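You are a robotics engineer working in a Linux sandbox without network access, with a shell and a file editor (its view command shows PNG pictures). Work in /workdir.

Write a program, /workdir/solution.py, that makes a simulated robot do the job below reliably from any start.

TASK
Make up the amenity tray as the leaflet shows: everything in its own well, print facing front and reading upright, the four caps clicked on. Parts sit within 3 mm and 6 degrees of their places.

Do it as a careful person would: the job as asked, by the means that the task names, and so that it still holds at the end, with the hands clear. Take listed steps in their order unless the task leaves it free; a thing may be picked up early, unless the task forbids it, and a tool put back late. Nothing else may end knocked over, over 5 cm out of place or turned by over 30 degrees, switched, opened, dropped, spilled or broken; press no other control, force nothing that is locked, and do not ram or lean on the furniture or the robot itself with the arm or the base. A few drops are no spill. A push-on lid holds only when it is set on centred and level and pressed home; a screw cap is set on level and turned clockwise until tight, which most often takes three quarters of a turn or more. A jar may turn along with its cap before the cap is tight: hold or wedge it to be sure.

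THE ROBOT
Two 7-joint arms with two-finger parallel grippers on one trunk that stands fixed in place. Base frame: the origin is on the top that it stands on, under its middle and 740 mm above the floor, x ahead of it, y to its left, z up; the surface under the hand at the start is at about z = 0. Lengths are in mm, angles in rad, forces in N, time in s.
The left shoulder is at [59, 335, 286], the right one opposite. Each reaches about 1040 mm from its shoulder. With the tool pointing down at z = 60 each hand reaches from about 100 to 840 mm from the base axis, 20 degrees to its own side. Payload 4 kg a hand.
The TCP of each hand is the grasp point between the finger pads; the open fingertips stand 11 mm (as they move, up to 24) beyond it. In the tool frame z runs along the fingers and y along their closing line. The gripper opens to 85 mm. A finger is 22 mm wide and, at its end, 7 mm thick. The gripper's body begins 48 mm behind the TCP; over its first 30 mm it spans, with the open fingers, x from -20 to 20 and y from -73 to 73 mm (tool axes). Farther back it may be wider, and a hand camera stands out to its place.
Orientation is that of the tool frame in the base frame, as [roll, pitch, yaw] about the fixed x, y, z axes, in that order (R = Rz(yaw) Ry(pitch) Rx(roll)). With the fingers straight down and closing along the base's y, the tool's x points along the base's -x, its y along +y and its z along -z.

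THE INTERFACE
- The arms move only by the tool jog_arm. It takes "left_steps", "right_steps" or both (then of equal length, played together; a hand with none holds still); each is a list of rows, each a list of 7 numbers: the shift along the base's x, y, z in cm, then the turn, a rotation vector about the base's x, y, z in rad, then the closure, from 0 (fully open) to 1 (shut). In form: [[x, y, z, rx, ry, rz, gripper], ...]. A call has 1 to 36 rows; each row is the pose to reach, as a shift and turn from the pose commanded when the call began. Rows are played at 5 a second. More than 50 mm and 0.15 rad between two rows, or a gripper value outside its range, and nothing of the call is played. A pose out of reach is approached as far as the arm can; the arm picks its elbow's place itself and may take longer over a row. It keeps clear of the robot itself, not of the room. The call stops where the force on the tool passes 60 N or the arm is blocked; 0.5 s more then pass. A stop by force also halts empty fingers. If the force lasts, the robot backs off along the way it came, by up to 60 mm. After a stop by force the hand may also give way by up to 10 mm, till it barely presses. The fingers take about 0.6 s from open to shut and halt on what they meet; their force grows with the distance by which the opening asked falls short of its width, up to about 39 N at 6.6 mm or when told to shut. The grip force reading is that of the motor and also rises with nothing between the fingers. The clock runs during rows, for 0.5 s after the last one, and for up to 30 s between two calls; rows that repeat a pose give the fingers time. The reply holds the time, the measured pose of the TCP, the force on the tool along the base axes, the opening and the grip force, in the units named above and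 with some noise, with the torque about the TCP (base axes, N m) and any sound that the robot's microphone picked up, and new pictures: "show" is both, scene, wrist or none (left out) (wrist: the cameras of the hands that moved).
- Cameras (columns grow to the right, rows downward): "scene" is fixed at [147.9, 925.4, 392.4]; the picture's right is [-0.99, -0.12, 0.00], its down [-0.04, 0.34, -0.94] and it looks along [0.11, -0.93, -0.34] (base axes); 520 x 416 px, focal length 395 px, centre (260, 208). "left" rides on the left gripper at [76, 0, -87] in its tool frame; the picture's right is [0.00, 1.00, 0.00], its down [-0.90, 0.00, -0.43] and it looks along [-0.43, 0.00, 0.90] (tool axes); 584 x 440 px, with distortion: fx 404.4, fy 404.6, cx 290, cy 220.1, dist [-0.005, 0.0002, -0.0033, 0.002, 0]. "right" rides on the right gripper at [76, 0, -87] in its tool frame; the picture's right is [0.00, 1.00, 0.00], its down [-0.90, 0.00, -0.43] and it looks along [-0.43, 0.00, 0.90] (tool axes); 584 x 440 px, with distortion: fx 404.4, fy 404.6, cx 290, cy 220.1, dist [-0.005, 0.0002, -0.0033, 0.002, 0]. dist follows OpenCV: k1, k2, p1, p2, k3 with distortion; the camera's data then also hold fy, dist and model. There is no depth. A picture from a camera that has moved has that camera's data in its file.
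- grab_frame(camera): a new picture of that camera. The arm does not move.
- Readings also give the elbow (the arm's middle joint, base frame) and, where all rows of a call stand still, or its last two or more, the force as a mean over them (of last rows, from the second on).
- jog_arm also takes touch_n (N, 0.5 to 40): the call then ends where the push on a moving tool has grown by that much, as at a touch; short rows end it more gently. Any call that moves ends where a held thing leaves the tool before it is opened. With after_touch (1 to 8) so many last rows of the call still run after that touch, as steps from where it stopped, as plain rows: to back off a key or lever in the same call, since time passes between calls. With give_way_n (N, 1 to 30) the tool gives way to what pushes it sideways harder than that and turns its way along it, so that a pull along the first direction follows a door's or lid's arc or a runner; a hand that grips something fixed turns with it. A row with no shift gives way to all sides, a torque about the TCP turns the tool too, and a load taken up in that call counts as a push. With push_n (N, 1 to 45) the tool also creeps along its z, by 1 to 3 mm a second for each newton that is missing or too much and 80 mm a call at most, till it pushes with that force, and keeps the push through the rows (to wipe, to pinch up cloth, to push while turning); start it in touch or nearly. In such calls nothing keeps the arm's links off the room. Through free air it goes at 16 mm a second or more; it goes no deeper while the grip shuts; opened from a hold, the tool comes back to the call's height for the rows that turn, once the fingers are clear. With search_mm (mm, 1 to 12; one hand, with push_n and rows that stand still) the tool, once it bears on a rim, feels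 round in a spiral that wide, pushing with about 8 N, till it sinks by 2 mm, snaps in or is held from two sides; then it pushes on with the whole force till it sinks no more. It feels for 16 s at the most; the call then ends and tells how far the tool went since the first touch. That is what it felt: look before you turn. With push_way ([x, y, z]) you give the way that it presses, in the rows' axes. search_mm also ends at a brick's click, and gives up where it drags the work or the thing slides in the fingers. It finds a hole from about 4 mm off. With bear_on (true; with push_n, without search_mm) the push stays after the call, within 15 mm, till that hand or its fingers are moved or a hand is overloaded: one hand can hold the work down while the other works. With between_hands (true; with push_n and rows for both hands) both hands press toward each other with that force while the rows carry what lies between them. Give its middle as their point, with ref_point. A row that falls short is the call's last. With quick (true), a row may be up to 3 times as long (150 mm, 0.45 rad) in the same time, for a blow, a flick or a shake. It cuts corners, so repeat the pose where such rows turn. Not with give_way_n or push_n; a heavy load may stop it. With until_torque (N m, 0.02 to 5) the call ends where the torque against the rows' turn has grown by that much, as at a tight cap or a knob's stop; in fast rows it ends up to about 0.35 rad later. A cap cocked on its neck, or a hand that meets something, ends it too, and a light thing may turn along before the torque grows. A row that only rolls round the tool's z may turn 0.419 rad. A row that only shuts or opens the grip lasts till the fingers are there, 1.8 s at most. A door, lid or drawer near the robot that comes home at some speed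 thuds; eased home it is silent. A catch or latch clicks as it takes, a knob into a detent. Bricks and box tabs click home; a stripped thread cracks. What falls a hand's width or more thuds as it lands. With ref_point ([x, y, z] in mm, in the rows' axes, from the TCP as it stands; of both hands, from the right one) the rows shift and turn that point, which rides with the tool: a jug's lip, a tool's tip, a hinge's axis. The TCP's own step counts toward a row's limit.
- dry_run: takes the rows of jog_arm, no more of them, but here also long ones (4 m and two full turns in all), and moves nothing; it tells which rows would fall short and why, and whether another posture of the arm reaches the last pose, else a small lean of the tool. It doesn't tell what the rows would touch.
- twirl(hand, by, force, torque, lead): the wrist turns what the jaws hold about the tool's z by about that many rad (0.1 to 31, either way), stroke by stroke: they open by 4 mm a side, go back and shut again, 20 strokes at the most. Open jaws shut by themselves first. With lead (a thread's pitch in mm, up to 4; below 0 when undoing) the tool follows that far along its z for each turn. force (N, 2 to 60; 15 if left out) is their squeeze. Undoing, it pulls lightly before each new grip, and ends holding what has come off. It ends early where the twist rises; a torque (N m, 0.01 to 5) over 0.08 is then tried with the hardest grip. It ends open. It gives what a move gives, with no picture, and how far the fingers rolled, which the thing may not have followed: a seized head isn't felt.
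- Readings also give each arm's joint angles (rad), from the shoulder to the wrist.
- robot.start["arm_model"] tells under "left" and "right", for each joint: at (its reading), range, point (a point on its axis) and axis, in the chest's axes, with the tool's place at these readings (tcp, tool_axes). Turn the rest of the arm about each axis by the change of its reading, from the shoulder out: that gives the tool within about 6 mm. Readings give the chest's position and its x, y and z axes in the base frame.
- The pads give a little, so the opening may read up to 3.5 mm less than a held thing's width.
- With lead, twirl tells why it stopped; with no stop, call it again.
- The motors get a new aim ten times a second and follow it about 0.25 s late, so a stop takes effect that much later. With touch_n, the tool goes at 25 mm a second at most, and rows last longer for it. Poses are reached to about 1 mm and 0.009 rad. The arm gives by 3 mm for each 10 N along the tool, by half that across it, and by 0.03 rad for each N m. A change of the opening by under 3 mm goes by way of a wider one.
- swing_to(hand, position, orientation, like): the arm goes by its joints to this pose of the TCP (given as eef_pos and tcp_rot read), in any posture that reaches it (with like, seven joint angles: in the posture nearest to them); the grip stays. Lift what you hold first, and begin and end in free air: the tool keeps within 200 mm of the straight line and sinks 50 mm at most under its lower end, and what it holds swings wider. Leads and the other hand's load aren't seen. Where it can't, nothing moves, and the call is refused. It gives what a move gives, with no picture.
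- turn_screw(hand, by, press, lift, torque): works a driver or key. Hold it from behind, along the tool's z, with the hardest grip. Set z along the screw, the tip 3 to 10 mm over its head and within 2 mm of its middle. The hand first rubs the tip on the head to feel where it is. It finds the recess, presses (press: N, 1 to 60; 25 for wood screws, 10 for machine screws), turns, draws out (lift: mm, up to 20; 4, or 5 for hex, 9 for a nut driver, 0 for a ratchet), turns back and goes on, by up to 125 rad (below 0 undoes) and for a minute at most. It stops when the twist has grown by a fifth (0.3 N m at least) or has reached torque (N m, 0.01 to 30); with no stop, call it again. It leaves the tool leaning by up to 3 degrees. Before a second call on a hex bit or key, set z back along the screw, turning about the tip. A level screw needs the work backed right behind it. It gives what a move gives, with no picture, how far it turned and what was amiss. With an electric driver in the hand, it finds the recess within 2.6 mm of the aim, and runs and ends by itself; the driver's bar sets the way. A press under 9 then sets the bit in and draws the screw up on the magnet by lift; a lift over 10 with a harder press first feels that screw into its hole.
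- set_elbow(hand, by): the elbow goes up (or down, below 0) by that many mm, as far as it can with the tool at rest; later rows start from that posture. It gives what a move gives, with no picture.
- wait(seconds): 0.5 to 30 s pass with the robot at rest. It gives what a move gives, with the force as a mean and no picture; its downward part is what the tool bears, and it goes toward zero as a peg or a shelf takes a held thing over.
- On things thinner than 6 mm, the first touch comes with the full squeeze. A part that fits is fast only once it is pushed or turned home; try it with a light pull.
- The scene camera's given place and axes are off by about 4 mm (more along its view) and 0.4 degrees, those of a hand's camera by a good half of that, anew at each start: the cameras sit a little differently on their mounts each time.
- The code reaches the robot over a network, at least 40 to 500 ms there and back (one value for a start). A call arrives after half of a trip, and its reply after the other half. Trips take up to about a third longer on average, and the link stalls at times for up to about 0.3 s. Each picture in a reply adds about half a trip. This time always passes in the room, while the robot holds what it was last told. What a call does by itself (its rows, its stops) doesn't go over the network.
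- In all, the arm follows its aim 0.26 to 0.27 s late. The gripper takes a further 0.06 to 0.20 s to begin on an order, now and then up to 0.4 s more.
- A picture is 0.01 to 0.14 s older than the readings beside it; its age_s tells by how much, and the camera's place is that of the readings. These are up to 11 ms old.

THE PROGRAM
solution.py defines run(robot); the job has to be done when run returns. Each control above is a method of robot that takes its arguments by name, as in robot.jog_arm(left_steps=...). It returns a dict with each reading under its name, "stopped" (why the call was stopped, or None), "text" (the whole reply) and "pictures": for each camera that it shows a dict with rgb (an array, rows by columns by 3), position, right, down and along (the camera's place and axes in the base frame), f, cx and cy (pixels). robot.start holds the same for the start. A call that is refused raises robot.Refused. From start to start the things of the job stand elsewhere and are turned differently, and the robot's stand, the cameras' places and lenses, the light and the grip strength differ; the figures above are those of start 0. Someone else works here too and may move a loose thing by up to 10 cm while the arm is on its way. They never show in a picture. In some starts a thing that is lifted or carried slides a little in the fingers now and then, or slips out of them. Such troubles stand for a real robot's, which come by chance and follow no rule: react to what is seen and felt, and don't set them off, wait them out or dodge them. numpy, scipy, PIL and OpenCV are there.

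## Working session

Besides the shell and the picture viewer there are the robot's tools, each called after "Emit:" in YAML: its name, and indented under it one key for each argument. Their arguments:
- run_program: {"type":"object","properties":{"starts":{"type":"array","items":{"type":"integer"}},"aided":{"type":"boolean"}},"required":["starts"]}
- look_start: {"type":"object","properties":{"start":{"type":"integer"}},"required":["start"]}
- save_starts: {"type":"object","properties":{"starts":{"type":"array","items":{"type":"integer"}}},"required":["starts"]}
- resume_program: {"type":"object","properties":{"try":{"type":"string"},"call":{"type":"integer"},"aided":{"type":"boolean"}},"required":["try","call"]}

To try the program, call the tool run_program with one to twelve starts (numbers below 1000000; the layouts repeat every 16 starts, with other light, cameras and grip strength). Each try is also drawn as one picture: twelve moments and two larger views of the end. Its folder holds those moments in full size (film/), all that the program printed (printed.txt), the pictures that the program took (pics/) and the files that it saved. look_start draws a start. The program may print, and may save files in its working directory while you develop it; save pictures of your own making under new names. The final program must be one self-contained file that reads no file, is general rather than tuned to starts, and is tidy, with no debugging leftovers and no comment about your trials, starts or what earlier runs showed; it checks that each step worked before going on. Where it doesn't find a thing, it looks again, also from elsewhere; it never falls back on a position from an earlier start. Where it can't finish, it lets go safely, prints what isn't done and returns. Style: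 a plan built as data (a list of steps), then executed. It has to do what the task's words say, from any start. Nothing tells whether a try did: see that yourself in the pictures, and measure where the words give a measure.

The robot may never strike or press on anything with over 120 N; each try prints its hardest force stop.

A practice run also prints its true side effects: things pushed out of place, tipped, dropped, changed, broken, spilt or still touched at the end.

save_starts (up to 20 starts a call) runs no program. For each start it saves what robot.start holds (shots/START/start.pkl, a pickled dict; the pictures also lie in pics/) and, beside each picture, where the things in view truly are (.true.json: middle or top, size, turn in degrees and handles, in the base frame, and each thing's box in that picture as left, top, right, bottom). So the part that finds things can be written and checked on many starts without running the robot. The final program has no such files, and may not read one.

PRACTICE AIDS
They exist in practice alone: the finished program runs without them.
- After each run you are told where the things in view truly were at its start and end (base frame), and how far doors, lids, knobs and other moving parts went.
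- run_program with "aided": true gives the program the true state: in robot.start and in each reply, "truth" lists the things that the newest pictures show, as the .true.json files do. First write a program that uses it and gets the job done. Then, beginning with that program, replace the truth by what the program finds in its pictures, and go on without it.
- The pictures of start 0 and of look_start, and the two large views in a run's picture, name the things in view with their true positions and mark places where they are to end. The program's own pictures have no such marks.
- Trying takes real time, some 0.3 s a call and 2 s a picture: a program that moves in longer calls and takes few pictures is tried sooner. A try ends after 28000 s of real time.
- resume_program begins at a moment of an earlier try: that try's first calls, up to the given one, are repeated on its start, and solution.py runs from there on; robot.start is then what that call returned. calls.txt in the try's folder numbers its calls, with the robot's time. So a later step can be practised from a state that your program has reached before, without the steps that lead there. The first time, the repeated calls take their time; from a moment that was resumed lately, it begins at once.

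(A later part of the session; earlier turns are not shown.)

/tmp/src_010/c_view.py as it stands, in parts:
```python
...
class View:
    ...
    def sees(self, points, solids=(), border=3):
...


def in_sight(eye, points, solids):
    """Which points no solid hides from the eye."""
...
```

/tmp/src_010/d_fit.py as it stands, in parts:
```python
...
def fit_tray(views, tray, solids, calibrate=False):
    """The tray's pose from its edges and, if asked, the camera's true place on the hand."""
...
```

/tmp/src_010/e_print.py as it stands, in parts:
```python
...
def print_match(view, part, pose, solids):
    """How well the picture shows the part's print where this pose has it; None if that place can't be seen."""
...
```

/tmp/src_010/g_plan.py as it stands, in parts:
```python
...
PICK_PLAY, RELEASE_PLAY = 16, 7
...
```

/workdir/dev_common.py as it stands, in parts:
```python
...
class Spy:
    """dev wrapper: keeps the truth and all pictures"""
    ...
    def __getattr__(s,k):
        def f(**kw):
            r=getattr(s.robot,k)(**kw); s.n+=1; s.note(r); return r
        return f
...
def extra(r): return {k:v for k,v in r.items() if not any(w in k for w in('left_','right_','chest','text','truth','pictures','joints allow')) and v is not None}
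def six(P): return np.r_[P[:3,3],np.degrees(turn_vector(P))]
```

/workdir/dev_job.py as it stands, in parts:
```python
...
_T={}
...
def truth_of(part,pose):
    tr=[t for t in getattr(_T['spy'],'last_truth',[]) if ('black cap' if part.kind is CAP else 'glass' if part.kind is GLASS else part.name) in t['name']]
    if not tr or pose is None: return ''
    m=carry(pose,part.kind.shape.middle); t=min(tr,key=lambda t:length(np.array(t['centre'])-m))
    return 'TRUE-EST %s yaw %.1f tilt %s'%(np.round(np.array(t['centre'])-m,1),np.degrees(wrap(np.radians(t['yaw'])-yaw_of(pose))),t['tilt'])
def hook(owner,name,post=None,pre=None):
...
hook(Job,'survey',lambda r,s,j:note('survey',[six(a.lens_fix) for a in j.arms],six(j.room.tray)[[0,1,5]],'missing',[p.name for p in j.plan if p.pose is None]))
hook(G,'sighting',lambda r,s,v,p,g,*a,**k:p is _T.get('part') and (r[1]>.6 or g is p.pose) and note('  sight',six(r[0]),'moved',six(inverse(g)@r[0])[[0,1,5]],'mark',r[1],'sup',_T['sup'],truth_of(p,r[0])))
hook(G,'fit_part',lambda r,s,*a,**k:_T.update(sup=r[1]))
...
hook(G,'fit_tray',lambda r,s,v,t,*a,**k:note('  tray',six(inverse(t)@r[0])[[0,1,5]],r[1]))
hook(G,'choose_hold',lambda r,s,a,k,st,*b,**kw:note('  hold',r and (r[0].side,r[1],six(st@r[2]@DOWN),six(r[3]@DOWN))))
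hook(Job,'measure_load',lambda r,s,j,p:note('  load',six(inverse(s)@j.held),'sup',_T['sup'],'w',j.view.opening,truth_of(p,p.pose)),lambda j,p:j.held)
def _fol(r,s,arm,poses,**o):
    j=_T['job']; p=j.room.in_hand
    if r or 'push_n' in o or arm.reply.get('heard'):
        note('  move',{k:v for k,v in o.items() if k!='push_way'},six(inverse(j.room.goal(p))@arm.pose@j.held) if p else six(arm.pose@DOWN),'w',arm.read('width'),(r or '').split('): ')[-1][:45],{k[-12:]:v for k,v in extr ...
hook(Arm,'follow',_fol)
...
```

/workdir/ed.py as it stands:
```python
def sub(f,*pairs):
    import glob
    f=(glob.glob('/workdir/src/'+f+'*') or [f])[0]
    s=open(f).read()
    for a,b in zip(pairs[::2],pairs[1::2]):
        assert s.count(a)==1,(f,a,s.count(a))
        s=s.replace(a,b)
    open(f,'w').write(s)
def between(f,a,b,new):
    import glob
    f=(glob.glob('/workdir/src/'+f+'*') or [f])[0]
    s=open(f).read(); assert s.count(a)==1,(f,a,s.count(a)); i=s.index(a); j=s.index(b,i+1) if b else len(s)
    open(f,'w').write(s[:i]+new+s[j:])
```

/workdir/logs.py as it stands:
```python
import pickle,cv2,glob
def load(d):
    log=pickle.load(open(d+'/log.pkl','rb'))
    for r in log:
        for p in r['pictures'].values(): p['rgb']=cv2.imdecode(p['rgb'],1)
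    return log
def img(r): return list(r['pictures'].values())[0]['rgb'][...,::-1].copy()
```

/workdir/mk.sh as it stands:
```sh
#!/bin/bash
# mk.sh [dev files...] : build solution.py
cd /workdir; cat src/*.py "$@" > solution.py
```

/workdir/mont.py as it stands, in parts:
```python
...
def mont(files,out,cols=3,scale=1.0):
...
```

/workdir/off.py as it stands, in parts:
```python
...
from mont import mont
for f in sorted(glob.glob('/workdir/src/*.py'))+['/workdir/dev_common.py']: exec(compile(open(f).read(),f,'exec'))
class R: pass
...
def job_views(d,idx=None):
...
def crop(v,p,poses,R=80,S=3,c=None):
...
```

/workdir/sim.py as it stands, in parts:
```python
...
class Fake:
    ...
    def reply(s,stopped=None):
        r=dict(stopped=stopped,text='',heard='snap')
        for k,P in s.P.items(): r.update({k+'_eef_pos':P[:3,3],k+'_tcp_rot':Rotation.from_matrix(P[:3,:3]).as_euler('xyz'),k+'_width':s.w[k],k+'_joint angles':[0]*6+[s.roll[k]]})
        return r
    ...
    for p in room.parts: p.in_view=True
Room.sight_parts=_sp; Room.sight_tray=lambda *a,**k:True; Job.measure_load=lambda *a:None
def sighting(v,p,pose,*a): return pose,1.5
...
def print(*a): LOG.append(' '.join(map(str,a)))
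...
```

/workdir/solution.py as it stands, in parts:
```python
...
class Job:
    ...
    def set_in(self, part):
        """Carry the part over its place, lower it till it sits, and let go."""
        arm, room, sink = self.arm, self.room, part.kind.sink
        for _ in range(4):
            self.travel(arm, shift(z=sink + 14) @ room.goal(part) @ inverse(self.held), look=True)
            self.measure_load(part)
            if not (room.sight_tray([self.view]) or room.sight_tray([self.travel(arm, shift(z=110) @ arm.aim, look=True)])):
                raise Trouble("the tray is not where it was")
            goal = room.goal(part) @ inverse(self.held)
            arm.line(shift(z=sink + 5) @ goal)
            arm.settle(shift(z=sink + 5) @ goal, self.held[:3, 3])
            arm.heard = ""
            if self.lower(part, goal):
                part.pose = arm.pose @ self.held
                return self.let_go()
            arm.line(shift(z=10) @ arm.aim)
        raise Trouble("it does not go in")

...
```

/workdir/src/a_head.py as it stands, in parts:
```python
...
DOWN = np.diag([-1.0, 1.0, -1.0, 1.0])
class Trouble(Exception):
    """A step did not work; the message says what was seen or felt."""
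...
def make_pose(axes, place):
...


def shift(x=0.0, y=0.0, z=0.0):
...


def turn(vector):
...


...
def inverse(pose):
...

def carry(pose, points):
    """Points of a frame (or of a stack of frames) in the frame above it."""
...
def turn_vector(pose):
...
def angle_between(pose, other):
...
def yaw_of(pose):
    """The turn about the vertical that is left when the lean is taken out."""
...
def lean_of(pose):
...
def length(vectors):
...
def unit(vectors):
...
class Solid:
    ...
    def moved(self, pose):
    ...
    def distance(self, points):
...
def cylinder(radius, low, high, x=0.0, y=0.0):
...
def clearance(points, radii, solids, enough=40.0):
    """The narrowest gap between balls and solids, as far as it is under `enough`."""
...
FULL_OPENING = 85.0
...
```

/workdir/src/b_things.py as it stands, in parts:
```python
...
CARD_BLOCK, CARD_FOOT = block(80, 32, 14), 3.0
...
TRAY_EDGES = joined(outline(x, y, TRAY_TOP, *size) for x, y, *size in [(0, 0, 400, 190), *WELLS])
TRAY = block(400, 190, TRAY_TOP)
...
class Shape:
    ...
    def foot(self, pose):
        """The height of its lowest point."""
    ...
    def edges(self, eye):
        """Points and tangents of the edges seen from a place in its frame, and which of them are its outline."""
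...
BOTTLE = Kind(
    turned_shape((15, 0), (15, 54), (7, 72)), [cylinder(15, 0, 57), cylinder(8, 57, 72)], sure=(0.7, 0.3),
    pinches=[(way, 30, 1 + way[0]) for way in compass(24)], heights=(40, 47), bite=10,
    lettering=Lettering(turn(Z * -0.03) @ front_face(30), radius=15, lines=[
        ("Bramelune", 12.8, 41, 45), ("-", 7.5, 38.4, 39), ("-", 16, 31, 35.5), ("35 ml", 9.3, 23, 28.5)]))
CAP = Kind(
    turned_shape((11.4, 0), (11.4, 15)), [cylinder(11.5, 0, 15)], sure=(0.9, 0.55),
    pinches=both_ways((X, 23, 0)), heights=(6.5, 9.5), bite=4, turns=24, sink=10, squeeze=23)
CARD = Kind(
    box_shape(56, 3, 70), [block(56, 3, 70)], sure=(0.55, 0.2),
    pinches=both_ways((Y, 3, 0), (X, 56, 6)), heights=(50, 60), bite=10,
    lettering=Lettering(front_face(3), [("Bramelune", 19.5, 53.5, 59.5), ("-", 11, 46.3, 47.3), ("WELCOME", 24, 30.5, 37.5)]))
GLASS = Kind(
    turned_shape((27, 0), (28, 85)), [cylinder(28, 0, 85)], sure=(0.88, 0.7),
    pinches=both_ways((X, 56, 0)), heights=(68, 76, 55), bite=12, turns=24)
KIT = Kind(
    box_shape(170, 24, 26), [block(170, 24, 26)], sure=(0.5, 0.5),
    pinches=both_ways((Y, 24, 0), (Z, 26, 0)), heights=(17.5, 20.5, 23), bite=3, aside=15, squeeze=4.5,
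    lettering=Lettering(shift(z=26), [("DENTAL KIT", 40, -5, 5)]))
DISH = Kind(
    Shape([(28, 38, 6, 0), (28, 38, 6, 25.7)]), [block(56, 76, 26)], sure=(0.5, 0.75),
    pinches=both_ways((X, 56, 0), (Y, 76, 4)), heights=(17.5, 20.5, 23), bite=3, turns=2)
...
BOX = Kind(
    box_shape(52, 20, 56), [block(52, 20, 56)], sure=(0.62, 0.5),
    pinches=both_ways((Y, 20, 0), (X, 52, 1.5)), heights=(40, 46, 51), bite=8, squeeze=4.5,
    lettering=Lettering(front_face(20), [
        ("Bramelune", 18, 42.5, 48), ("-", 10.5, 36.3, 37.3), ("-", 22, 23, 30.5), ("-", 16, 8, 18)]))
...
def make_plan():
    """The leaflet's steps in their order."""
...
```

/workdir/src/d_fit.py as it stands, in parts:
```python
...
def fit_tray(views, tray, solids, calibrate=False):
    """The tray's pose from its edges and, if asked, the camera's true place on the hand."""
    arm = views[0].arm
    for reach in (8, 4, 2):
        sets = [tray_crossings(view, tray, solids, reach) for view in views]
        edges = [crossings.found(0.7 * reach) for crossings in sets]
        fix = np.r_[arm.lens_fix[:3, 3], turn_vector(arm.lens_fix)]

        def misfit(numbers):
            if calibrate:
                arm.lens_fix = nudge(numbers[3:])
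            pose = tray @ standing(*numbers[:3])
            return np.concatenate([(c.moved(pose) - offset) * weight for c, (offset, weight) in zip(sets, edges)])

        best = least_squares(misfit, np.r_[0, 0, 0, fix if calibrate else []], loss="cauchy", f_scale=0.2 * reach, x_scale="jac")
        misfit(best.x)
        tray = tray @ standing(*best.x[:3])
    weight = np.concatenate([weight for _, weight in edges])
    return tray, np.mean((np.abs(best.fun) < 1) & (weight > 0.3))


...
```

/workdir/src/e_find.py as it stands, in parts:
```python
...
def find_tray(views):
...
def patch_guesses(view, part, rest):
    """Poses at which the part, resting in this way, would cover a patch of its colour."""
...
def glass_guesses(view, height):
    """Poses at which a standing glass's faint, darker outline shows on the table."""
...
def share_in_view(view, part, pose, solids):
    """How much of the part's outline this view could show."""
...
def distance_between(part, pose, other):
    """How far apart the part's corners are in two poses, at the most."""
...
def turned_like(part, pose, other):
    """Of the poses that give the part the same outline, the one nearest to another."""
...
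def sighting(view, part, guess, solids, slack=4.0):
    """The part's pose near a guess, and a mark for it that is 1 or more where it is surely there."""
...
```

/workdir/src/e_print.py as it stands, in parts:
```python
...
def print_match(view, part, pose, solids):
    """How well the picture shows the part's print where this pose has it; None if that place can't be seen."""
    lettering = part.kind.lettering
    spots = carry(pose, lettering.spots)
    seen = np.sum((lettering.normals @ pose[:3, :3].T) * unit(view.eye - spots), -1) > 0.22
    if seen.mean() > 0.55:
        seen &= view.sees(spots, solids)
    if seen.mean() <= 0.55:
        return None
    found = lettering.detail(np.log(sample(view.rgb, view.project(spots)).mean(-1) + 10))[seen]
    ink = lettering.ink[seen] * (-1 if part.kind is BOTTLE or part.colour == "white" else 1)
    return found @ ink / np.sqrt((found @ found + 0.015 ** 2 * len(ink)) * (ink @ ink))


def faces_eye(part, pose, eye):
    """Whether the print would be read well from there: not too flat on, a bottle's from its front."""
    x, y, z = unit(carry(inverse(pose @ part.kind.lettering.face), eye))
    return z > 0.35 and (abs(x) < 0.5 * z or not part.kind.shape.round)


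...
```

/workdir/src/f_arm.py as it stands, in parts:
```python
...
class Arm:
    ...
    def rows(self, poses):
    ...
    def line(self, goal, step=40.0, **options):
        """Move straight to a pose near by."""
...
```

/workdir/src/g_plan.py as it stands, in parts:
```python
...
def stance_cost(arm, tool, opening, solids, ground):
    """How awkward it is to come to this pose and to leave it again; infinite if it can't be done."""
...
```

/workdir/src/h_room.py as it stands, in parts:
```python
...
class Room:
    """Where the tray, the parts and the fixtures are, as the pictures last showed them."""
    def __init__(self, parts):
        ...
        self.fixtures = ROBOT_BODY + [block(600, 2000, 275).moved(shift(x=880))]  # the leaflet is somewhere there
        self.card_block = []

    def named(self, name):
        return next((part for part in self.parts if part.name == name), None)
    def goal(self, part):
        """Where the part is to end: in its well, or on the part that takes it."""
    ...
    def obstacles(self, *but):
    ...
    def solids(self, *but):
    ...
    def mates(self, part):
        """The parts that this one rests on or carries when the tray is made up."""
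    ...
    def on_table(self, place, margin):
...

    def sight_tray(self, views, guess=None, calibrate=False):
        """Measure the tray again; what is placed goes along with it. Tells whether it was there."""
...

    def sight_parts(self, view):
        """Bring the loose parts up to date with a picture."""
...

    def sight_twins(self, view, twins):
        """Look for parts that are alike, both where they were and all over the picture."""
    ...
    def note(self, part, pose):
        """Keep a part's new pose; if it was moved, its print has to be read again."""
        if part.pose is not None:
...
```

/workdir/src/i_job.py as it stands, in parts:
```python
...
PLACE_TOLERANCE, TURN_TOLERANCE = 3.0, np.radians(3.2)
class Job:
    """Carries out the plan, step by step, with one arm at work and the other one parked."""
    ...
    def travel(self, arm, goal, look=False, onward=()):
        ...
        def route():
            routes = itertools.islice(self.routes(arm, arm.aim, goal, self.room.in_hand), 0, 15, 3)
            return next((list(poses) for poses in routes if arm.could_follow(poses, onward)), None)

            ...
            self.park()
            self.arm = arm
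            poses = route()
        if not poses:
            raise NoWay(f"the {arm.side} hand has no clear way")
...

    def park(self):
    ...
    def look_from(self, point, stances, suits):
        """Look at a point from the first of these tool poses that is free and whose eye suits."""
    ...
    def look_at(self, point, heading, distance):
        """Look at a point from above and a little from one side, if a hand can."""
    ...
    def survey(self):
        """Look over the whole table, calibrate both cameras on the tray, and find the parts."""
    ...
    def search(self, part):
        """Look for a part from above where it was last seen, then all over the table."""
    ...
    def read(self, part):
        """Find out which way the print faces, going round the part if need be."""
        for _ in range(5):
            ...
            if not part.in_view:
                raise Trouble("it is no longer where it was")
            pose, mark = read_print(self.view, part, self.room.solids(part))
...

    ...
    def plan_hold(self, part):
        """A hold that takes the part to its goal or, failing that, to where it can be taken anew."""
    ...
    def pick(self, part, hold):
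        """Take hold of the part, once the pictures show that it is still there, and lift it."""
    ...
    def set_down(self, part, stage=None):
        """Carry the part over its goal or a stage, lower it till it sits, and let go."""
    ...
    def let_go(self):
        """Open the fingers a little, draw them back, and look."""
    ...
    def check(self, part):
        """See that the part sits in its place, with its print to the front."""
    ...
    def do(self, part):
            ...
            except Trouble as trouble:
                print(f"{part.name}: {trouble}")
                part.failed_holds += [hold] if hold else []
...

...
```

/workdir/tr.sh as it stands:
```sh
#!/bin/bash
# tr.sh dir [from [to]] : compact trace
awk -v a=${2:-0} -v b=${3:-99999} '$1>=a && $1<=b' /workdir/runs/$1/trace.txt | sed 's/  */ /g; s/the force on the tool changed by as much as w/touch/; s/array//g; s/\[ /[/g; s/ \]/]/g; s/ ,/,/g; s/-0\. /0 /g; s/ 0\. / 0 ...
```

View /workdir/v/m.png

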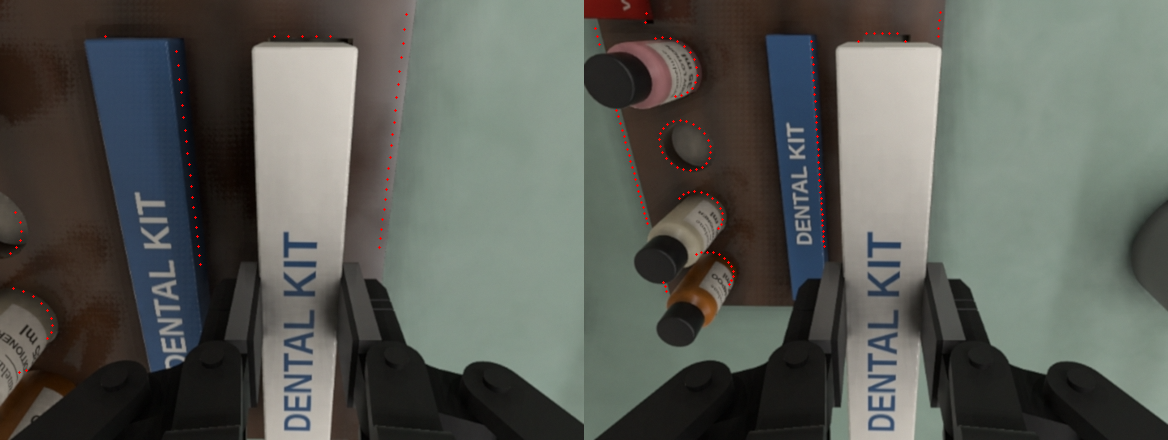

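```bash
cd /workdir && python3 - <<'E'
exec(open('ed.py').read())
sub('d_','''    arm = views[0].arm
    for reach''','''    arm, guess = views[0].arm, tray
    for reach''','''            return np.concatenate([(c.moved(pose) - offset) * weight for c, (offset, weight) in zip(sets, edges)])
''','''            change = inverse(guess) @ pose  # held back a little, for pictures that show few edges
            return np.concatenate([*((c.moved(pose) - offset) * weight for c, (offset, weight) in zip(sets, edges)),
                                   np.tile([*change[:2, 3] / 12, yaw_of(change) * 40], 9)])
''','np.mean((np.abs(best.fun) < 1)','np.mean((np.abs(best.fun[:len(weight)]) < 1)')
between('h_','    def sight_tray(','    def sight_parts(','''    def sight_tray(self, views, calibrate=False):
        """Measure the tray again, and tell whether it was there."""
        if sum(view.sees(carry(self.tray, TRAY_EDGES[0]), self.obstacles(), 10).sum() for view in views) < 35:
            return False
        tray, quality = fit_tray(views, self.tray, self.obstacles(), calibrate)
        if quality > 0.5:
            self.move_tray(tray)
            self.tray_seen_by[views[0].arm] = tray
        return quality > 0.5

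    def move_tray(self, tray):
        for part in self.parts:
            if part.placed:
                part.pose = tray @ inverse(self.tray) @ part.pose
        self.tray = tray

    def hand_over(self, arm):
        """The arms' readings differ a little, so each one works with the tray as it last saw it itself."""
        tray = self.tray_seen_by.get(arm)
        if tray is not None and length((tray - self.tray)[:3, 3]) < 7:
            self.move_tray(tray)

''')
sub('h_','''        self.card_block = []
''','''        self.card_block = []
        self.tray_seen_by = {}
''')
sub('i_','''            self.arm = arm
            poses = route()''','''            self.arm = arm
            self.room.hand_over(arm)
            poses = route()''')
E
cat > /tmp/c.py <<'E'
exec(open('off.py').read())
for s in (0,2,4,5,6,7,8):
    vs=job_views('runs/010_start%d'%s,lambda r:r.get('in_hand') and ('kit' in r['in_hand'] or 'dish' in r['in_hand']))
    for v in vs.values():
        v.room.in_hand.pose=v.tool@v.held
        n=v.sees(carry(v.room.tray,TRAY_EDGES[0]),v.room.obstacles(),10).sum()
        t,q=fit_tray([v],v.room.tray,v.room.obstacles()); T=[t for t in v.truth if 'tray' in t['name']][0]
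        print(s,v.i,v.arm.side[0],v.room.in_hand.name[:5],n,six(inverse(v.room.tray)@t)[[0,1,5]],'%.2f'%q,np.array(T['centre'][:2])-t[:2,3])
E
python3 /tmp/c.py
```

```text
0 69 l blue  130 [-1.21 -1.43 -0.19] 0.87 [1.29 0.07]
0 78 l soap  140 [-0.07  0.98  0.06] 0.83 [ 0.5  -0.38]
2 71 l blue  128 [ 0.07  1.77 -0.01] 0.83 [-0.49 -0.15]
2 75 l white 64 [-0.16 -0.12  0.  ] 0.65 [-0.28 -0.29]
2 76 l white 151 [ 0.18 -0.12 -0.07] 0.78 [-0.28  0.05]
2 79 r soap  125 [-0.21 -0.5   0.07] 0.98 [-0.09 -0.31]
4 73 l blue  162 [1.97 0.85 0.05] 0.86 [-0.29  0.29]
4 77 l white 48 [ 0.14  0.06 -0.05] 0.76 [-0.4   0.07]
4 78 l white 120 [ 0.34 -0.39 -0.03] 0.86 [0.06 0.27]
4 81 l soap  104 [-0.08  0.33  0.  ] 0.89 [-0.49  0.14]
5 66 l blue  121 [-0.7   1.88  0.11] 0.90 [-1.21 -0.69]
5 70 l white 66 [ 0.21 -0.56 -0.06] 0.52 [-0.49 -0.77]
5 71 l white 175 [ 0.12 -0.06  0.  ] 0.91 [-0.99 -0.86]
5 74 l soap  118 [0.19 0.34 0.  ] 0.83 [-1.17 -0.7 ]
6 63 r blue  137 [-0.69  0.93  0.06] 0.78 [-1.86 -0.14]
6 67 l white 64 [-1.1  -2.33 -0.19] 0.53 [ 0.33 -1.33]
6 68 l white 135 [-0.63  0.47 -0.03] 0.46 [-2.46 -0.79]
6 74 r soap  122 [ 0.95 -0.08 -0.04] 0.89 [-1.87  0.77]
7 70 l blue  109 [-0.72  1.96 -0.19] 0.86 [-0.33 -0.15]
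7 74 l white 73 [0.18 0.36 0.11] 0.61 [-0.15  0.19]
7 79 r soap  78 [ 0.47 -1.22  0.14] 0.86 [1.09 0.52]
8 70 l blue  111 [-0.77 -1.22 -0.03] 0.87 [ 1.18 -0.24]
8 74 r white 62 [0.21 1.42 0.02] 0.86 [-0.09 -0.26]
8 75 r white 138 [1.27 1.63 0.13] 0.84 [-0.25  0.81]
8 78 r soap  121 [ 0.22  0.19 -0.01] 0.82 [-0.22  0.65]
```

```bash
cd /workdir && cat > /tmp/c.py <<'E'
import glob,re,collections,numpy as np,sys
np.set_printoptions(suppress=True,precision=2,linewidth=200)
res=collections.defaultdict(list)
for f in glob.glob('runs/%s*/trace.txt'%sys.argv[1]):
    for blk in open(f).read().split('=====')[1:]:
        L=blk.split('\n'); name=L[0].split(' t=')[0].strip()
        if 'SKIP' in blk or 'CRASH' in blk: continue
        s=[l for l in L if 'sight' in l][-1]; m=re.search(r'moved \[(.*?)\] mark (\S+) sup (\S+)',s)
        mv=np.array(m.group(1).split(),float); p=[l for l in L[L.index(s):] if 'print' in l]
        res[name if not name.startswith('cap') else 'cap'].append([np.hypot(*mv[:2]),abs(mv[2]),float(m.group(2)),float(m.group(3)),float(re.search(r'\] (\S+)',p[0]).group(1)) if p else 0])
for k,v in res.items(): print(k.ljust(18),len(v),'min',np.min(v,0),'med',np.median(v,0),'max',np.max(v,0))
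E
python3 /tmp/c.py 010
```

```text
conditioner        6 min [0.62 0.   1.31 0.92 0.5 ] med [0.81 0.   1.33 0.93 0.62] max [0.93 0.   1.38 0.97 0.68]
bath gel           6 min [0.12 0.   1.29 0.9  0.6 ] med [0.71 0.   1.31 0.92 0.65] max [0.8  0.   1.33 0.93 0.69]
body lotion        7 min [0.3  0.   1.24 0.87 0.58] med [0.51 0.   1.3  0.91 0.67] max [1.04 0.   1.33 0.93 0.77]
cap                24 min [0.13 0.   0.93 0.84 0.  ] med [0.73 0.   1.06 0.95 0.  ] max [1.82 0.   1.11 1.   0.  ]
welcome card       7 min [0.42 0.16 1.8  0.99 0.33] med [0.83 0.25 1.82 1.   0.86] max [3.11 0.41 1.82 1.   0.89]
left glass         7 min [0.67 0.   0.37 0.89 0.  ] med [1.4  0.   0.41 0.96 0.  ] max [1.64 0.   0.67 0.97 0.  ]
right glass        7 min [0.65 0.   0.42 0.67 0.  ] med [1.32 0.   0.48 0.89 0.  ] max [1.76 0.   1.01 0.98 0.  ]
blue dental kit    7 min [0.42 0.03 1.59 0.8  0.53] med [0.97 0.06 1.93 0.96 0.71] max [1.64 0.23 2.   1.   0.76]
white dental kit   5 min [0.47 0.02 1.75 0.87 0.54] med [1.17 0.08 1.93 0.97 0.69] max [1.63 0.33 2.   1.   0.73]
soap dish          7 min [0.45 0.05 1.87 0.94 0.  ] med [1.06 0.09 1.95 0.97 0.  ] max [1.14 0.37 2.   1.   0.  ]
yellow soap        6 min [0.28 0.03 1.79 0.98 0.  ] med [0.67 0.18 1.82 1.   0.  ] max [1.33 0.55 1.82 1.   0.  ]
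shampoo            5 min [0.58 0.   1.28 0.9  0.56] med [0.64 0.   1.31 0.92 0.64] max [1.03 0.   1.33 0.93 0.71]
cotton pads box    6 min [0.37 0.02 1.47 0.91 0.  ] med [0.81 0.28 1.58 0.98 0.57] max [2.7  0.5  1.61 1.   0.73]
shower cap box     3 min [0.6  0.   1.   0.62 0.56] med [0.73 0.06 1.59 0.99 0.68] max [1.45 0.9  1.61 1.   0.82]
```

```bash
cd /workdir && for s in 0 2 4 5 6 7 8; do ./tr.sh 010_start$s | grep -B2 "= left glass" | head -2 | cut -c1-170; ./tr.sh 010_start$s | tail -2| cut -c1-170; done
```

```text
 250 60 sight [410.98 -51.43 6. 0 0 -80.68] moved [0.94 0.4 0.25] mark 1.82 sup 1.00 TRUE-EST [-1. 0.4 0.] yaw -0.3 tilt 0
 250 60 print [0. 0 0.] 0.83 TRUE-EST [-1. 0.4 0.] yaw -0.3 tilt 0
 461 97 sight [298.55 -199.05 6. 0 0 -80.74] moved [-0.36 0.37 0.3] mark 1.47 sup 0.91 TRUE-EST [0.4 1.1 0.] yaw -0.3 tilt 0
 461 97 print [0. 0 180.] 0.00 TRUE-EST [0.4 1.1 0.] yaw 179.7 tilt 0
 254 60 sight [384.79 -119.1 6. 0 0 -90.24] moved [-0.41 0.1 -0.33] mark 1.82 sup 1.00 TRUE-EST [1.2 0.1 0.] yaw 0.2 tilt 0
 254 60 print [0. 0 0.] 0.86 TRUE-EST [1.2 0.1 0.] yaw 0.2 tilt 0
 462 95 sight [250.46 -248.09 6. 0 0 -90.53] moved [-0.84 0.2 -0.5] mark 1.61 sup 1.00 TRUE-EST [1.5 -0.9 0.] yaw -0.5 tilt 0
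 462 95 print [0. 0 0.] 0.73 TRUE-EST [1.5 -0.9 0.] yaw -0.5 tilt 0
 267 64 sight [385.17 30.74 6. 0 0 -90.2] moved [0.69 0.01 -0.18] mark 1.80 sup 0.99 TRUE-EST [0.8 -0.7 0.] yaw 0.2 tilt 0
 267 64 print [0. 0 0.] 0.86 TRUE-EST [0.8 -0.7 0.] yaw 0.2 tilt 0
 448 96 sight [251.49 -99.69 6. 0 0 -89.87] moved [1.01 0.23 0.12] mark 1.56 sup 0.97 TRUE-EST [0.5 -1.3 0.] yaw -0.1 tilt 0
 448 96 print [0. 0 0.] 0.66 TRUE-EST [0.5 -1.3 0.] yaw -0.1 tilt 0
 221 55 sight [385.14 -69. 6. 0 0 -89.54] moved [-0.81 0.03 0.41] mark 1.82 sup 1.00 TRUE-EST [0.9 0 0.] yaw 0.5 tilt 0
 221 55 print [0. 0 0.] 0.86 TRUE-EST [0.9 0 0.] yaw 0.5 tilt 0
 414 92 sight [176.57 -301.75 0 0 0 -48.47] moved [-1.52 1.05 -0.47] mark 1.09 sup 0.68 TRUE-EST [-2.6 1.8 -0.] yaw -0.5 tilt 0
 414 92 SKIP Trouble('the cotton pads box could not be put in its place')
 229 54 sight [361.11 -185.64 6. 0 0 -91.17] moved [0.99 0.48 0.16] mark 1.81 sup 0.99 TRUE-EST [-2.1 0.6 0.] yaw -0.8 tilt 0
 229 54 print [0. 0 0.] 0.88 TRUE-EST [-2.1 0.6 0.] yaw -0.8 tilt 0
 375 85 sight [223.59 -310.5 6. 0 0 -91.98] moved [-0.3 0.22 -0.49] mark 1.59 sup 0.99 TRUE-EST [-1.6 1.5 0.] yaw -0.0 tilt 0
 375 85 print [0. 0 0.] 0.51 TRUE-EST [-1.6 1.5 0.] yaw -0.0 tilt 0
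 249 61 sight [411.03 -143.95 6. 0 0 -91.1] moved [0.82 0.12 0.25] mark 1.82 sup 1.00 TRUE-EST [1. -0.1 0.] yaw 0.1 tilt 0
 249 61 print [0. 0 0.] 0.89 TRUE-EST [1. -0.1 0.] yaw 0.1 tilt 0
 413 96 sight [271.19 -270. 6. 0 0 -91.18] moved [0.55 -2.64 0.25] mark 1.54 sup 0.96 TRUE-EST [1.8 0 0.] yaw 0.2 tilt 0
 413 96 print [0. 0 180.] 0.00 TRUE-EST [1.8 0 0.] yaw -179.8 tilt 0
 270 61 sight [398.3 -99.75 6. 0 0 -92.71] moved [0.53 -3.06 0.17] mark 1.80 sup 0.99 TRUE-EST [1.7 0.7 0.] yaw -0.3 tilt 3
 270 61 print [0. 0 0.] 0.33 TRUE-EST [1.7 0.7 0.] yaw -0.3 tilt 3
 511 93 sight [262.13 -223.63 6. 0 0 -92.89] moved [0.67 0.37 -0.02] mark 1.61 sup 1.00 TRUE-EST [-1.1 0.6 0.] yaw -0.1 tilt 0
 511 93 print [0. 0 0.] 0.63 TRUE-EST [-1.1 0.6 0.] yaw -0.1 tilt 0
```

```bash
cd /workdir && cat > /tmp/c.py <<'E'
exec(open('off.py').read())
ims=[]
for s,i in ((0,97),(7,96)):
    v=job_views('runs/010_start%d'%s,[i])[i]; p=v.room.parts[-1]; P=sighting(v,p,v.room.goal(p),v.room.solids(p),1)[0]
    print([t for t in v.truth if 'cotton' in t['name']],[print_match(v,p,P@shift(z=z),v.room.solids(p)) for z in (-2,-1,0,1,2)])
    ims.append(crop(v,p,[P],100,2.5))
mont(ims,'v/m.png',2)
E
python3 /tmp/c.py
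```

```text
[{'name': 'cotton pads box', 'centre': [299.0, -198.0, 34.0], 'size': [52.0, 20.0, 56.0], 'yaw': -81.0, 'tilt': 0, 'foot_top_z': [6.0, 62.0]}] [np.float64(-0.2643151512958933), np.float64(-0.40774841481703245), np.float64(-0.3421634811860981), np.float64(-0.07613481919574024), np.float64(0.26183010472606033)]
[{'name': 'cotton pads box', 'centre': [273.0, -270.0, 34.0], 'size': [52.0, 20.0, 56.0], 'yaw': -91.0, 'tilt': 0, 'foot_top_z': [6.0, 62.0]}] [np.float64(-0.03957200964401862), np.float64(-0.08527386651274636), np.float64(-0.23441624585760512), np.float64(-0.42084254026878), np.float64(-0.5020960574330359)]
```

View /workdir/v/m.png

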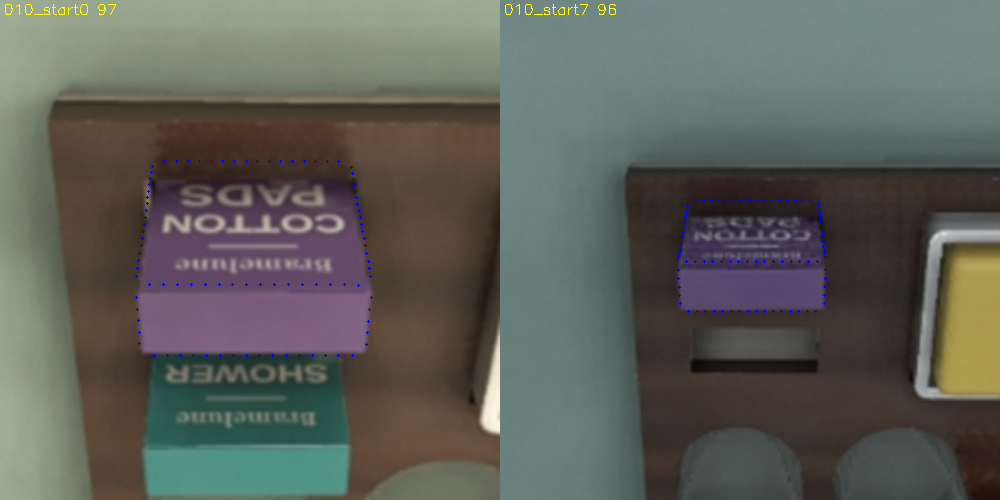

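```bash
cd /workdir && cat > /tmp/e.py <<'E'
exec(open('ed.py').read())
between('e_print','def faces_eye(',None,'''def print_normal(part, pose):
    return (pose @ part.kind.lettering.face)[:3, 2]


def faces_eye(part, pose, eye):
    """Whether the print would be read well from there: not too flat on, a bottle's from its front."""
    x, _, z = unit(carry(inverse(pose @ part.kind.lettering.face), eye))
    return z > 0.35 and abs(x) < 0.5 * z if part.kind.shape.round else z > 0.48


def lookalikes(part, degrees):
    """The poses that its outline leaves open; a round part's in these turns."""
    shape = part.kind.shape
    if shape.round:
        return [part.pose @ turn(Z * angle) for angle in np.radians(degrees)]
    poses = [part.pose @ flip for flip in shape.flips if part.has_fallen or flip[2, 2] > 0.5]
    poses.sort(key=lambda pose: 3 * lean_of(pose) + angle_between(pose, part.pose))
    return [shift(z=shape.foot(part.pose) - shape.foot(pose)) @ pose for pose in poses]


def read_print(view, part, solids):
    """Of the poses that its outline leaves open, the one that the part's print shows, and how well."""
    def best_of(poses, depths):
        marks = [max(print_match(view, part, shift(*print_normal(part, pose) * depth) @ pose, solids) for depth in depths)
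                 for pose in poses]
        return poses[np.argmax(marks)], max(marks)

    poses = lookalikes(part, range(0, 360, 5))
    if not part.kind.shape.round:
        return best_of(poses, np.linspace(-1.6, 1.6, 5))
    rough, _ = best_of(poses, [0])
    return best_of([rough @ turn(Z * angle) for angle in np.radians(np.arange(-4, 4.1, 0.5))], [0])


''')
sub('e_print','''where this pose has it; None if that place can't be seen."""''','''where this pose has it; zero if that place can't be seen."""','return None','return 0.0')
sub('b_','''    placed: bool = False
''','''    has_fallen: bool = False
    placed: bool = False
''')
sub('e_find','''    shape = part.kind.shape
    points, _, is_outline = shape.edges(carry(inverse(pose), view.eye))
    rim,''','''    shape = part.kind.shape
    if part.kind is GLASS and shape.foot(pose) > 3:
        return 1.0  # off the table it has no colour to go by
    points, _, is_outline = shape.edges(carry(inverse(pose), view.eye))
    rim,''')
between('h_','    def sight_tray(','    def move_tray(','''    def sight_tray(self, views, guess=None, calibrate=False):
        """Measure the tray again. Gives the share of its edges that were found; an even one if too few are in view."""
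        guess = self.tray if guess is None else guess
        if sum(view.sees(carry(guess, TRAY_EDGES[0]), self.obstacles(), 10).sum() for view in views) < 35:
            return 0.5
        tray, share = fit_tray(views, guess, self.obstacles(), calibrate)
        if share > 0.5:
            self.move_tray(tray)
            self.tray_seen_by[views[0].arm] = tray
        return share

''')
between('h_','    def sight_twins(',None,'''    def sight_twins(self, view, twins):
        """Look for parts that are alike, both where they were and standing anywhere on the table."""
        like, solids = twins[0], self.solids(*twins)
        found, gone = [], []
        for part in twins:
            part.in_view = False
            share = 0 if part.pose is None else share_in_view(view, part, part.pose, self.obstacles(*twins))
            if share > 0.55:
                pose, mark = sighting(view, part, part.pose, solids, 3.0)
                found.append((pose, mark + (0.5 if part.has_fallen else 0.15)))
                gone += [part] * int(share > 0.9 and mark < 0.4)
        rest = shift(z=CARD_FOOT if like.kind is CARD else 0)
        for guess in glass_guesses(view, 0.0) if like.kind is GLASS else patch_guesses(view, like, rest):
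            if (any(twin.pose is None or length(twin.middle - guess[:3, 3]) < 180 for twin in twins)
                    and TRAY.moved(self.tray).distance(guess[:3, 3] + 9 * Z) > 0
                    and self.has_room(like, guess, solids, 8) and share_in_view(view, like, guess, solids) > 0.7):
                found.append(sighting(view, like, guess, solids))
        for pose, mark in sorted(found, key=lambda pair: -pair[1]):
            if mark >= 1 and twins and self.has_room(like, pose, self.obstacles(*twins, *self.mates(like)), 4):
                middle = carry(pose, like.kind.shape.middle)
                part = min(twins, key=lambda twin: 30 if twin.pose is None else length(twin.middle - middle))
                twins.remove(part)
                self.note(part, pose)
        for part in set(gone) & set(twins):
            part.pose = None

    def has_room(self, part, pose, solids, overlap):
        """Whether the part could be there: over the table, and not inside something else."""
        shape = part.kind.shape
        inner = carry(pose, shape.middle + 0.6 * (shape.points[::3] - shape.middle))
        return self.on_table(inner.mean(0), 0) and clearance(inner, 0, solids) > -overlap

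    def note(self, part, pose):
        """Keep a part's new pose; if it was moved, its print has to be read again."""
        if part.pose is not None:
            pose = turned_like(part, pose, part.pose)
        part.print_seen = part.print_seen and part.pose is not None and distance_between(part, pose, part.pose) < 10
        part.pose, part.in_view = pose, True
        part.last_place = part.middle
        if part.kind is CARD and abs(pose[2, 3] - CARD_FOOT) < 0.1 and not part.has_fallen:
            self.card_block = [CARD_BLOCK.moved(pose @ shift(z=-CARD_FOOT))]


''')
sub('i_','calibrate=True)','calibrate=True) > 0.6',
'''    def look_at_print(self, part):
        face = part.pose @ part.kind.lettering.face
        spots, solids = carry(part.pose, part.kind.lettering.spots[::6, ::6]), self.room.solids(part)
        front = np.arctan2(part.pose[1, 1] - face[1, 2], part.pose[0, 1] - face[0, 2])
''','''    def can_read(self, part, eye):
        spots = carry(part.pose, part.kind.lettering.spots[::6, ::6])
        return faces_eye(part, part.pose, eye) and in_sight(eye, spots, self.room.solids(part)).mean() > 0.65

    def look_at_print(self, part, off_front=0.0):
        face = part.pose @ part.kind.lettering.face
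        front = np.arctan2(face[1, 1] - 3 * face[1, 2], face[0, 1] - 3 * face[0, 2]) + off_front
''','''        return self.look_from(part.middle, stances,
                              lambda eye: faces_eye(part, part.pose, eye) and in_sight(eye, spots, solids).mean() > 0.75)
''','''        return self.look_from(part.middle, stances, lambda eye: self.can_read(part, eye))
''',
'''            room.sight_tray([self.view])
            arm.line(goal(''','''            if stage is None and room.sight_tray([self.view]) < 0.3:
                raise Trouble("the tray is not where it was")
            arm.line(goal(''',
'PLACE_TOLERANCE, TURN_TOLERANCE = 3.0, np.radians(3.2)\n','')
between('i_','    def read(self','    # ------------------------------------------------------------'+'-- handling','''    def read(self, part):
        """Find out which way the print faces, going round the part if need be."""
        doubts, hidden = lookalikes(part, (0, 120, 240, 60, 180, 300)), []
        for needed in np.linspace(0.42, 0.28, 9):
            if not doubts:
                break
            part.pose = turned_like(part, part.pose, doubts[0])
            doubts = [pose for pose in doubts if print_normal(part, pose) @ print_normal(part, part.pose) < 0.9]
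            if not self.look_at_print(part):
                hidden.append(part.pose)
                continue
            if not part.in_view:
                raise Trouble("it is no longer where it was")
            pose, mark = read_print(self.view, part, self.room.solids(part))
            if mark > needed and faces_eye(part, pose, self.view.eye):
                part.pose, part.print_seen = pose, True
                return
            if mark > 0.25:
                doubts.insert(0, pose)
        if hidden:
            part.pose = turned_like(part, part.pose, hidden[0])
            part.print_seen = not part.kind.shape.round and lean_of(part.pose) < 0.8

    def search_tray(self):
        """Look at the tray from high up, and follow it if it has been moved."""
        room = self.room
        if self.look_at(room.tray[:3, 3], 0.0, 480) and room.sight_tray([self.view]) < 0.65:
            room.sight_tray([self.view], find_tray([self.view])[0])

''')
between('i_','    def check(self',None,'''    def check(self, part):
        """See that the part sits in its place, with its print to the front; where in doubt, look again."""
        room, twists, seen = self.room, [], None
        part.placed = True
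        for look in range(4):
            part.pose = room.goal(part)
            if look and part.kind.lettering:
                self.look_at_print(part, (0.0, 0.15, -0.15)[look - 1])
            elif look:
                self.look_at(part.middle, 2.1 * look, 270)
            view, others = self.view, room.obstacles(part, *room.mates(part))
            if share_in_view(view, part, part.pose, others) < 0.6 or part.kind.lettering and not self.can_read(part, view.eye):
                continue
            room.sight_tray([view])
            goal = part.pose
            part.pose, mark = sighting(view, part, goal, others if part.kind is CAP else room.solids(part), 1.0)
            if mark < 0.7 or length((part.pose - goal)[:3, 3]) > 3.3:
                continue
            if not part.kind.lettering:
                return
            pose, mark = read_print(view, part, room.solids(part))
            if mark > 0.3:
                twists.append(turn_vector(inverse(goal) @ pose))
                seen = part.pose = make_pose((goal @ turn(np.median(twists, 0))) [:3, :3], pose[:3, 3])
                if np.degrees(angle_between(seen, goal)) < (2.6 if len(twists) == 1 else 3.3):
                    return
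        part.placed = part.in_view = False
        part.pose, part.print_seen = seen, seen is not None
        raise Trouble("it does not sit in its place" if seen is None else "its print is not to the front")

    def recover(self, part):
        """After a trouble, set down what is still held, and get the hand open and clear."""
        room, arm = self.room, self.arm
        if room.in_hand and arm.grips_something:
            part.pose = arm.pose @ self.held
            opening, surroundings = round(arm.read("width")) + RELEASE_PLAY, room.surroundings(part)
            stages = [(cost + stance_cost(arm, stage @ inverse(self.held), opening, *surroundings), stage)
                      for cost, stage in room.stages(part)]
            for cost, stage in sorted(stages, key=lambda pair: pair[0])[:24:4]:
                with suppress(Trouble):
                    if cost < np.inf and room.in_hand and arm.grips_something:
                        self.set_down(part, stage)
                        self.search_tray()
        if room.in_hand:
            part.pose = arm.pose @ self.held
            if arm.grips_something:
                arm.line(shift(z=-part.kind.shape.foot(part.pose) - 4) @ arm.aim, step=12, touch_n=3)
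            part.last_place, part.pose, part.has_fallen = part.middle * (1, 1, 0) + 15 * Z, None, True
        if self.arm.opening < FULL_OPENING:
            self.let_go()

    # -------------------------------------------------------------- the plan

    def attempt(self, part):
        """Find the part and bring it to its place, or at least to where it is easier to take."""
        if part.pose is None or part.failed_holds and not part.in_view:
            self.search(part)
        if part.kind.lettering and not part.print_seen and not (part.kind.shape.round and lean_of(part.pose) > 0.3):
            self.read(part)
        hold, to_goal = self.plan_hold(part)
        part.failed_holds.append(hold)
        self.pick(part, hold)
        self.set_down(part, None if to_goal else hold.target)
        part.failed_holds.clear()
        if to_goal:
            self.check(part)
        else:
            self.room.sight_parts(self.view)

    def do(self, part):
        """One step of the plan, tried till its check holds; a step that is done already is only checked."""
        for _ in range(ATTEMPTS):
            try:
                self.check(part) if part.placed else self.attempt(part)
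            except Trouble as trouble:
                print(f"{part.name}: {trouble}")
                self.recover(part)
            if part.placed:
                return

    def run(self):
        self.survey()
        for part in self.plan + [part for part in self.plan if part.kind is BOTTLE]:
            if part.rests_on == "tray" or self.room.named(part.rests_on).placed:
                self.do(part)
        self.park()


def run(robot):
    plan = make_plan()
    try:
        Job(robot, plan).run()
    except Trouble as trouble:
        print(f"Stopped: {trouble}")
    undone = [part.name for part in plan if not part.placed]
    print(f"Not done: {', '.join(undone)}." if undone else "The tray is made up.")
''')
sub('i_',')) [:3, :3]','))[:3, :3]')
between('dev_job.py','_rec=Job.recover','_run=run','''hook(Arm,'unwind',lambda r,s,a:note('  UNWIND',s,a.read('joint angles'),a.reply['stopped']),lambda a:a.read('joint angles'))
hook(Arm,'could_follow',lambda r,s,a,*b:r or note('  dry no',a.read('joint angles'),_T['spy'].text[-200:].replace('\\n',' ')))
hook(Job,'check',pre=lambda j,p:note('  check'))
''')
sub('dev_job.py',"and (r[1]>.6 or g is p.pose) and note('  sight',","and (r[1]>.9 and (p.pose is None or length((r[0]-p.pose)[:3,3])>5) or a[1:]) and note('  sight%s'%(a[1:] or [''])[0],",
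"lambda r,s,a,k,st,*b,**kw:note('  hold',r and (r[0].side,r[1],six(st@r[2]@DOWN),six(r[3]@DOWN)))","lambda r,s,a,p,*b,**kw:note('  hold',r and (r.arm.side,r.width,six(p.pose@r.first@DOWN).round(),six(r.target@r.last@DOWN).round()))",
"truth_of(p,p.pose)),lambda j,p:j.held","truth_of(p,j.view.tool@j.held)),lambda j,p:j.held",
"{k[-12:]:v for k,v in extra(arm.reply).items() if 'stopped' not in k}","arm.reply.get('heard') or ''")
sub('dev_common.py',"s.n+=1; s.note(r)","s.n+=1; s.text=r.get('text',''); s.note(r)")
E
python3 /tmp/e.py
cat > dev_drop.py <<'E'

# ---- dev only: let things fall in mid-carry, to gather pictures of fallen parts
_rng=np.random.default_rng()
_T['drop']=False; _T['dropped']=set()
def _sd(j,p,stage=None):
    if stage is None and p.name not in _T['dropped']:
        _T['dropped'].add(p.name); _T['drop']=_rng.random()<DROP_CHANCE(p)
hook(Job,'set_down',pre=_sd)
def _jog(s,**kw):
    f=Spy.__getattr__(s,'jog_arm'); key=[k for k in kw if k.endswith('_steps')][0]; rows=kw[key]
    if not _T['drop'] or len(rows)<9: return f(**kw)
    _T['drop']=False; k=int(_rng.integers(1,len(rows)-5)); g=rows[0][6]; w=_T['job'].arm.read('width')
    f(**{key:rows[:k]+[r[:6]+[max(1-(w+12)/85,0)] for r in rows[k:k+2]]})
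    r=f(**{key:[[0,0,0,0,0,0,1-(w+12)/85],[0,0,3,0,0,0,1-(w+12)/85],[0,0,3,0,0,0,g],[0,0,3,0,0,0,g]]}); r['stopped']='DEV DROP row %d of %d'%(k,len(rows)); return r
Spy.jog_arm=_jog
E
cat > dev_photo.py <<'E'
DROP_CHANCE=lambda p: 0.6 if p.kind in (CAP,CARD,DISH,BOX) else 0.3 if p.kind is BOTTLE else 0.45
_search=Job.search
def _s(j,p):
    if not p.has_fallen: return _search(j,p)
    _T['spy'].tag='drop '+p.name; j.room.in_hand=None; c=p.last_place; note('DROP at',c)
    j.room.parts=[q for q in j.room.parts if q is not p]
    j.look_at(c,0.,400)
    known=[q.middle for q in j.room.parts if q.pose is not None and q.kind is p.kind]
    tr=[t for t in _T['spy'].last_truth if ('black cap' if p.kind is CAP else 'glass' if p.kind is GLASS else p.name) in t['name'] and all(length(m-t['centre'])>8 for m in known)]
    t=None
    if tr: t=min(tr,key=lambda t:length(np.array(t['centre'])-c)); note('LANDED',t); c=np.array(t['centre'])
    if c[2]>0:
        for h in (0,2.1,-2.1): j.look_at(c,h,290)
    if t: j.room.fixtures=j.room.fixtures+[cylinder(p.kind.shape.size.max()/2 if t['tilt']>3 and p.kind is not KIT else p.kind.shape.size[1]/2,0,t['foot_top_z'][1],*c[:2])]
    raise KeyError
Job.search=_s
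_d=Job.do
def _do2(j,p):
    if p not in j.room.parts: return
    try: _d(j,p)
    except KeyError as e: note('SKIP',repr(e))
Job.do=_do2
Room.named=lambda r,n: next((p for p in _T['job'].plan if p.name==n),None)
ATTEMPTS=4
E
./mk.sh dev_common.py dev_job.py dev_drop.py dev_photo.py && python3 -c "import solution" && sed -i 's/Room.sight_tray=lambda \*a,\*\*k:True/Room.sight_tray=lambda *a,**k:1/' sim.py && python3 sim.py 0 0 10
```

```text
0 0 15s rows 1671 leans 000001210000301010 {'white dental kit at [176. 372.] up [0. 0. 1.] -> stage [476. 440.] up [0. 0. 1.] left leans 45 45 (0s)': 1}
0 10 17s rows 1848 leans 010000000000011112 {'cotton pads box at [ 643. -532.] up [0. 0. 1.] -> stage [ 444. -616.] up [0. 0. 1.] right leans 14 14 (0s)': 1}  File "/tmp/e.py", line 257
    ''')
    ^
SyntaxError: unterminated triple-quoted string literal (detected at line 262)
```

```bash
cd /workdir && grep -n "'''" /tmp/e.py | cut -c1-170
```

```text
2:between('e_print','def faces_eye(',None,'''def print_normal(part, pose):
36:''')
37:sub('e_print','''where this pose has it; None if that place can't be seen."""''','''where this pose has it; zero if that place can't be seen."""','return None','return
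38:sub('b_','''    placed: bool = False
39:''','''    has_fallen: bool = False
41:''')
42:sub('e_find','''    shape = part.kind.shape
44:    rim,''','''    shape = part.kind.shape
48:    rim,''')
49:between('h_','    def sight_tray(','    def move_tray(','''    def sight_tray(self, views, guess=None, calibrate=False):
60:''')
61:between('h_','    def sight_twins(',None,'''    def sight_twins(self, view, twins):
104:''')
106:'''    def look_at_print(self, part):
110:''','''    def can_read(self, part, eye):
117:''','''        return self.look_from(part.middle, stances,
119:''','''        return self.look_from(part.middle, stances, lambda eye: self.can_read(part, eye))
120:''',
121:'''            room.sight_tray([self.view])
122:            arm.line(goal(''','''            if stage is None and room.sight_tray([self.view]) < 0.3:
124:            arm.line(goal(''',
126:between('i_','    def read(self','    # ------------------------------------------------------------'+'-- handling','''    def read(self, part):
155:''')
156:between('i_','    def check(self',None,'''    def check(self, part):
252:''')
254:between('dev_job.py','_rec=Job.recover','_run=run','''hook(Arm,'unwind',lambda r,s,a:note('  UNWIND',s,a.read('joint angles'),a.reply['stopped']),lambda a:a.read('joi
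257:''')
```

```bash
cd /workdir && python3 - <<'E'
s=open('/tmp/e.py').read()
a='zero if that place can\'t be seen."""\','
assert s.count(a)==1
open('/tmp/e.py','w').write(s.replace(a,a[:-1]+"'',"))
E
python3 /tmp/e.py && ./mk.sh dev_common.py dev_job.py dev_drop.py dev_photo.py && python3 -c "import solution" && python3 sim.py 0 0 10
```

```text
0 0 19s rows 1761 leans 000001210000301010 {'white dental kit at [176. 372.] up [0. 0. 1.] -> stage [476. 440.] up [0. 0. 1.] left leans 45 45 (0s)': 1}
0 10 21s rows 1858 leans 010000000000011112 {'cotton pads box at [ 643. -532.] up [0. 0. 1.] -> stage [ 444. -616.] up [0. 0. 1.] right leans 14 14 (0s)': 1}
```

```bash
cd /workdir && wc -l solution.py && tail -5 solution.py && ls runs | tail -3
```

```text
1776 solution.py
    try: _d(j,p)
    except KeyError as e: note('SKIP',repr(e))
Job.do=_do2
Room.named=lambda r,n: next((p for p in _T['job'].plan if p.name==n),None)
ATTEMPTS=4
010_start6
010_start7
010_start8
```

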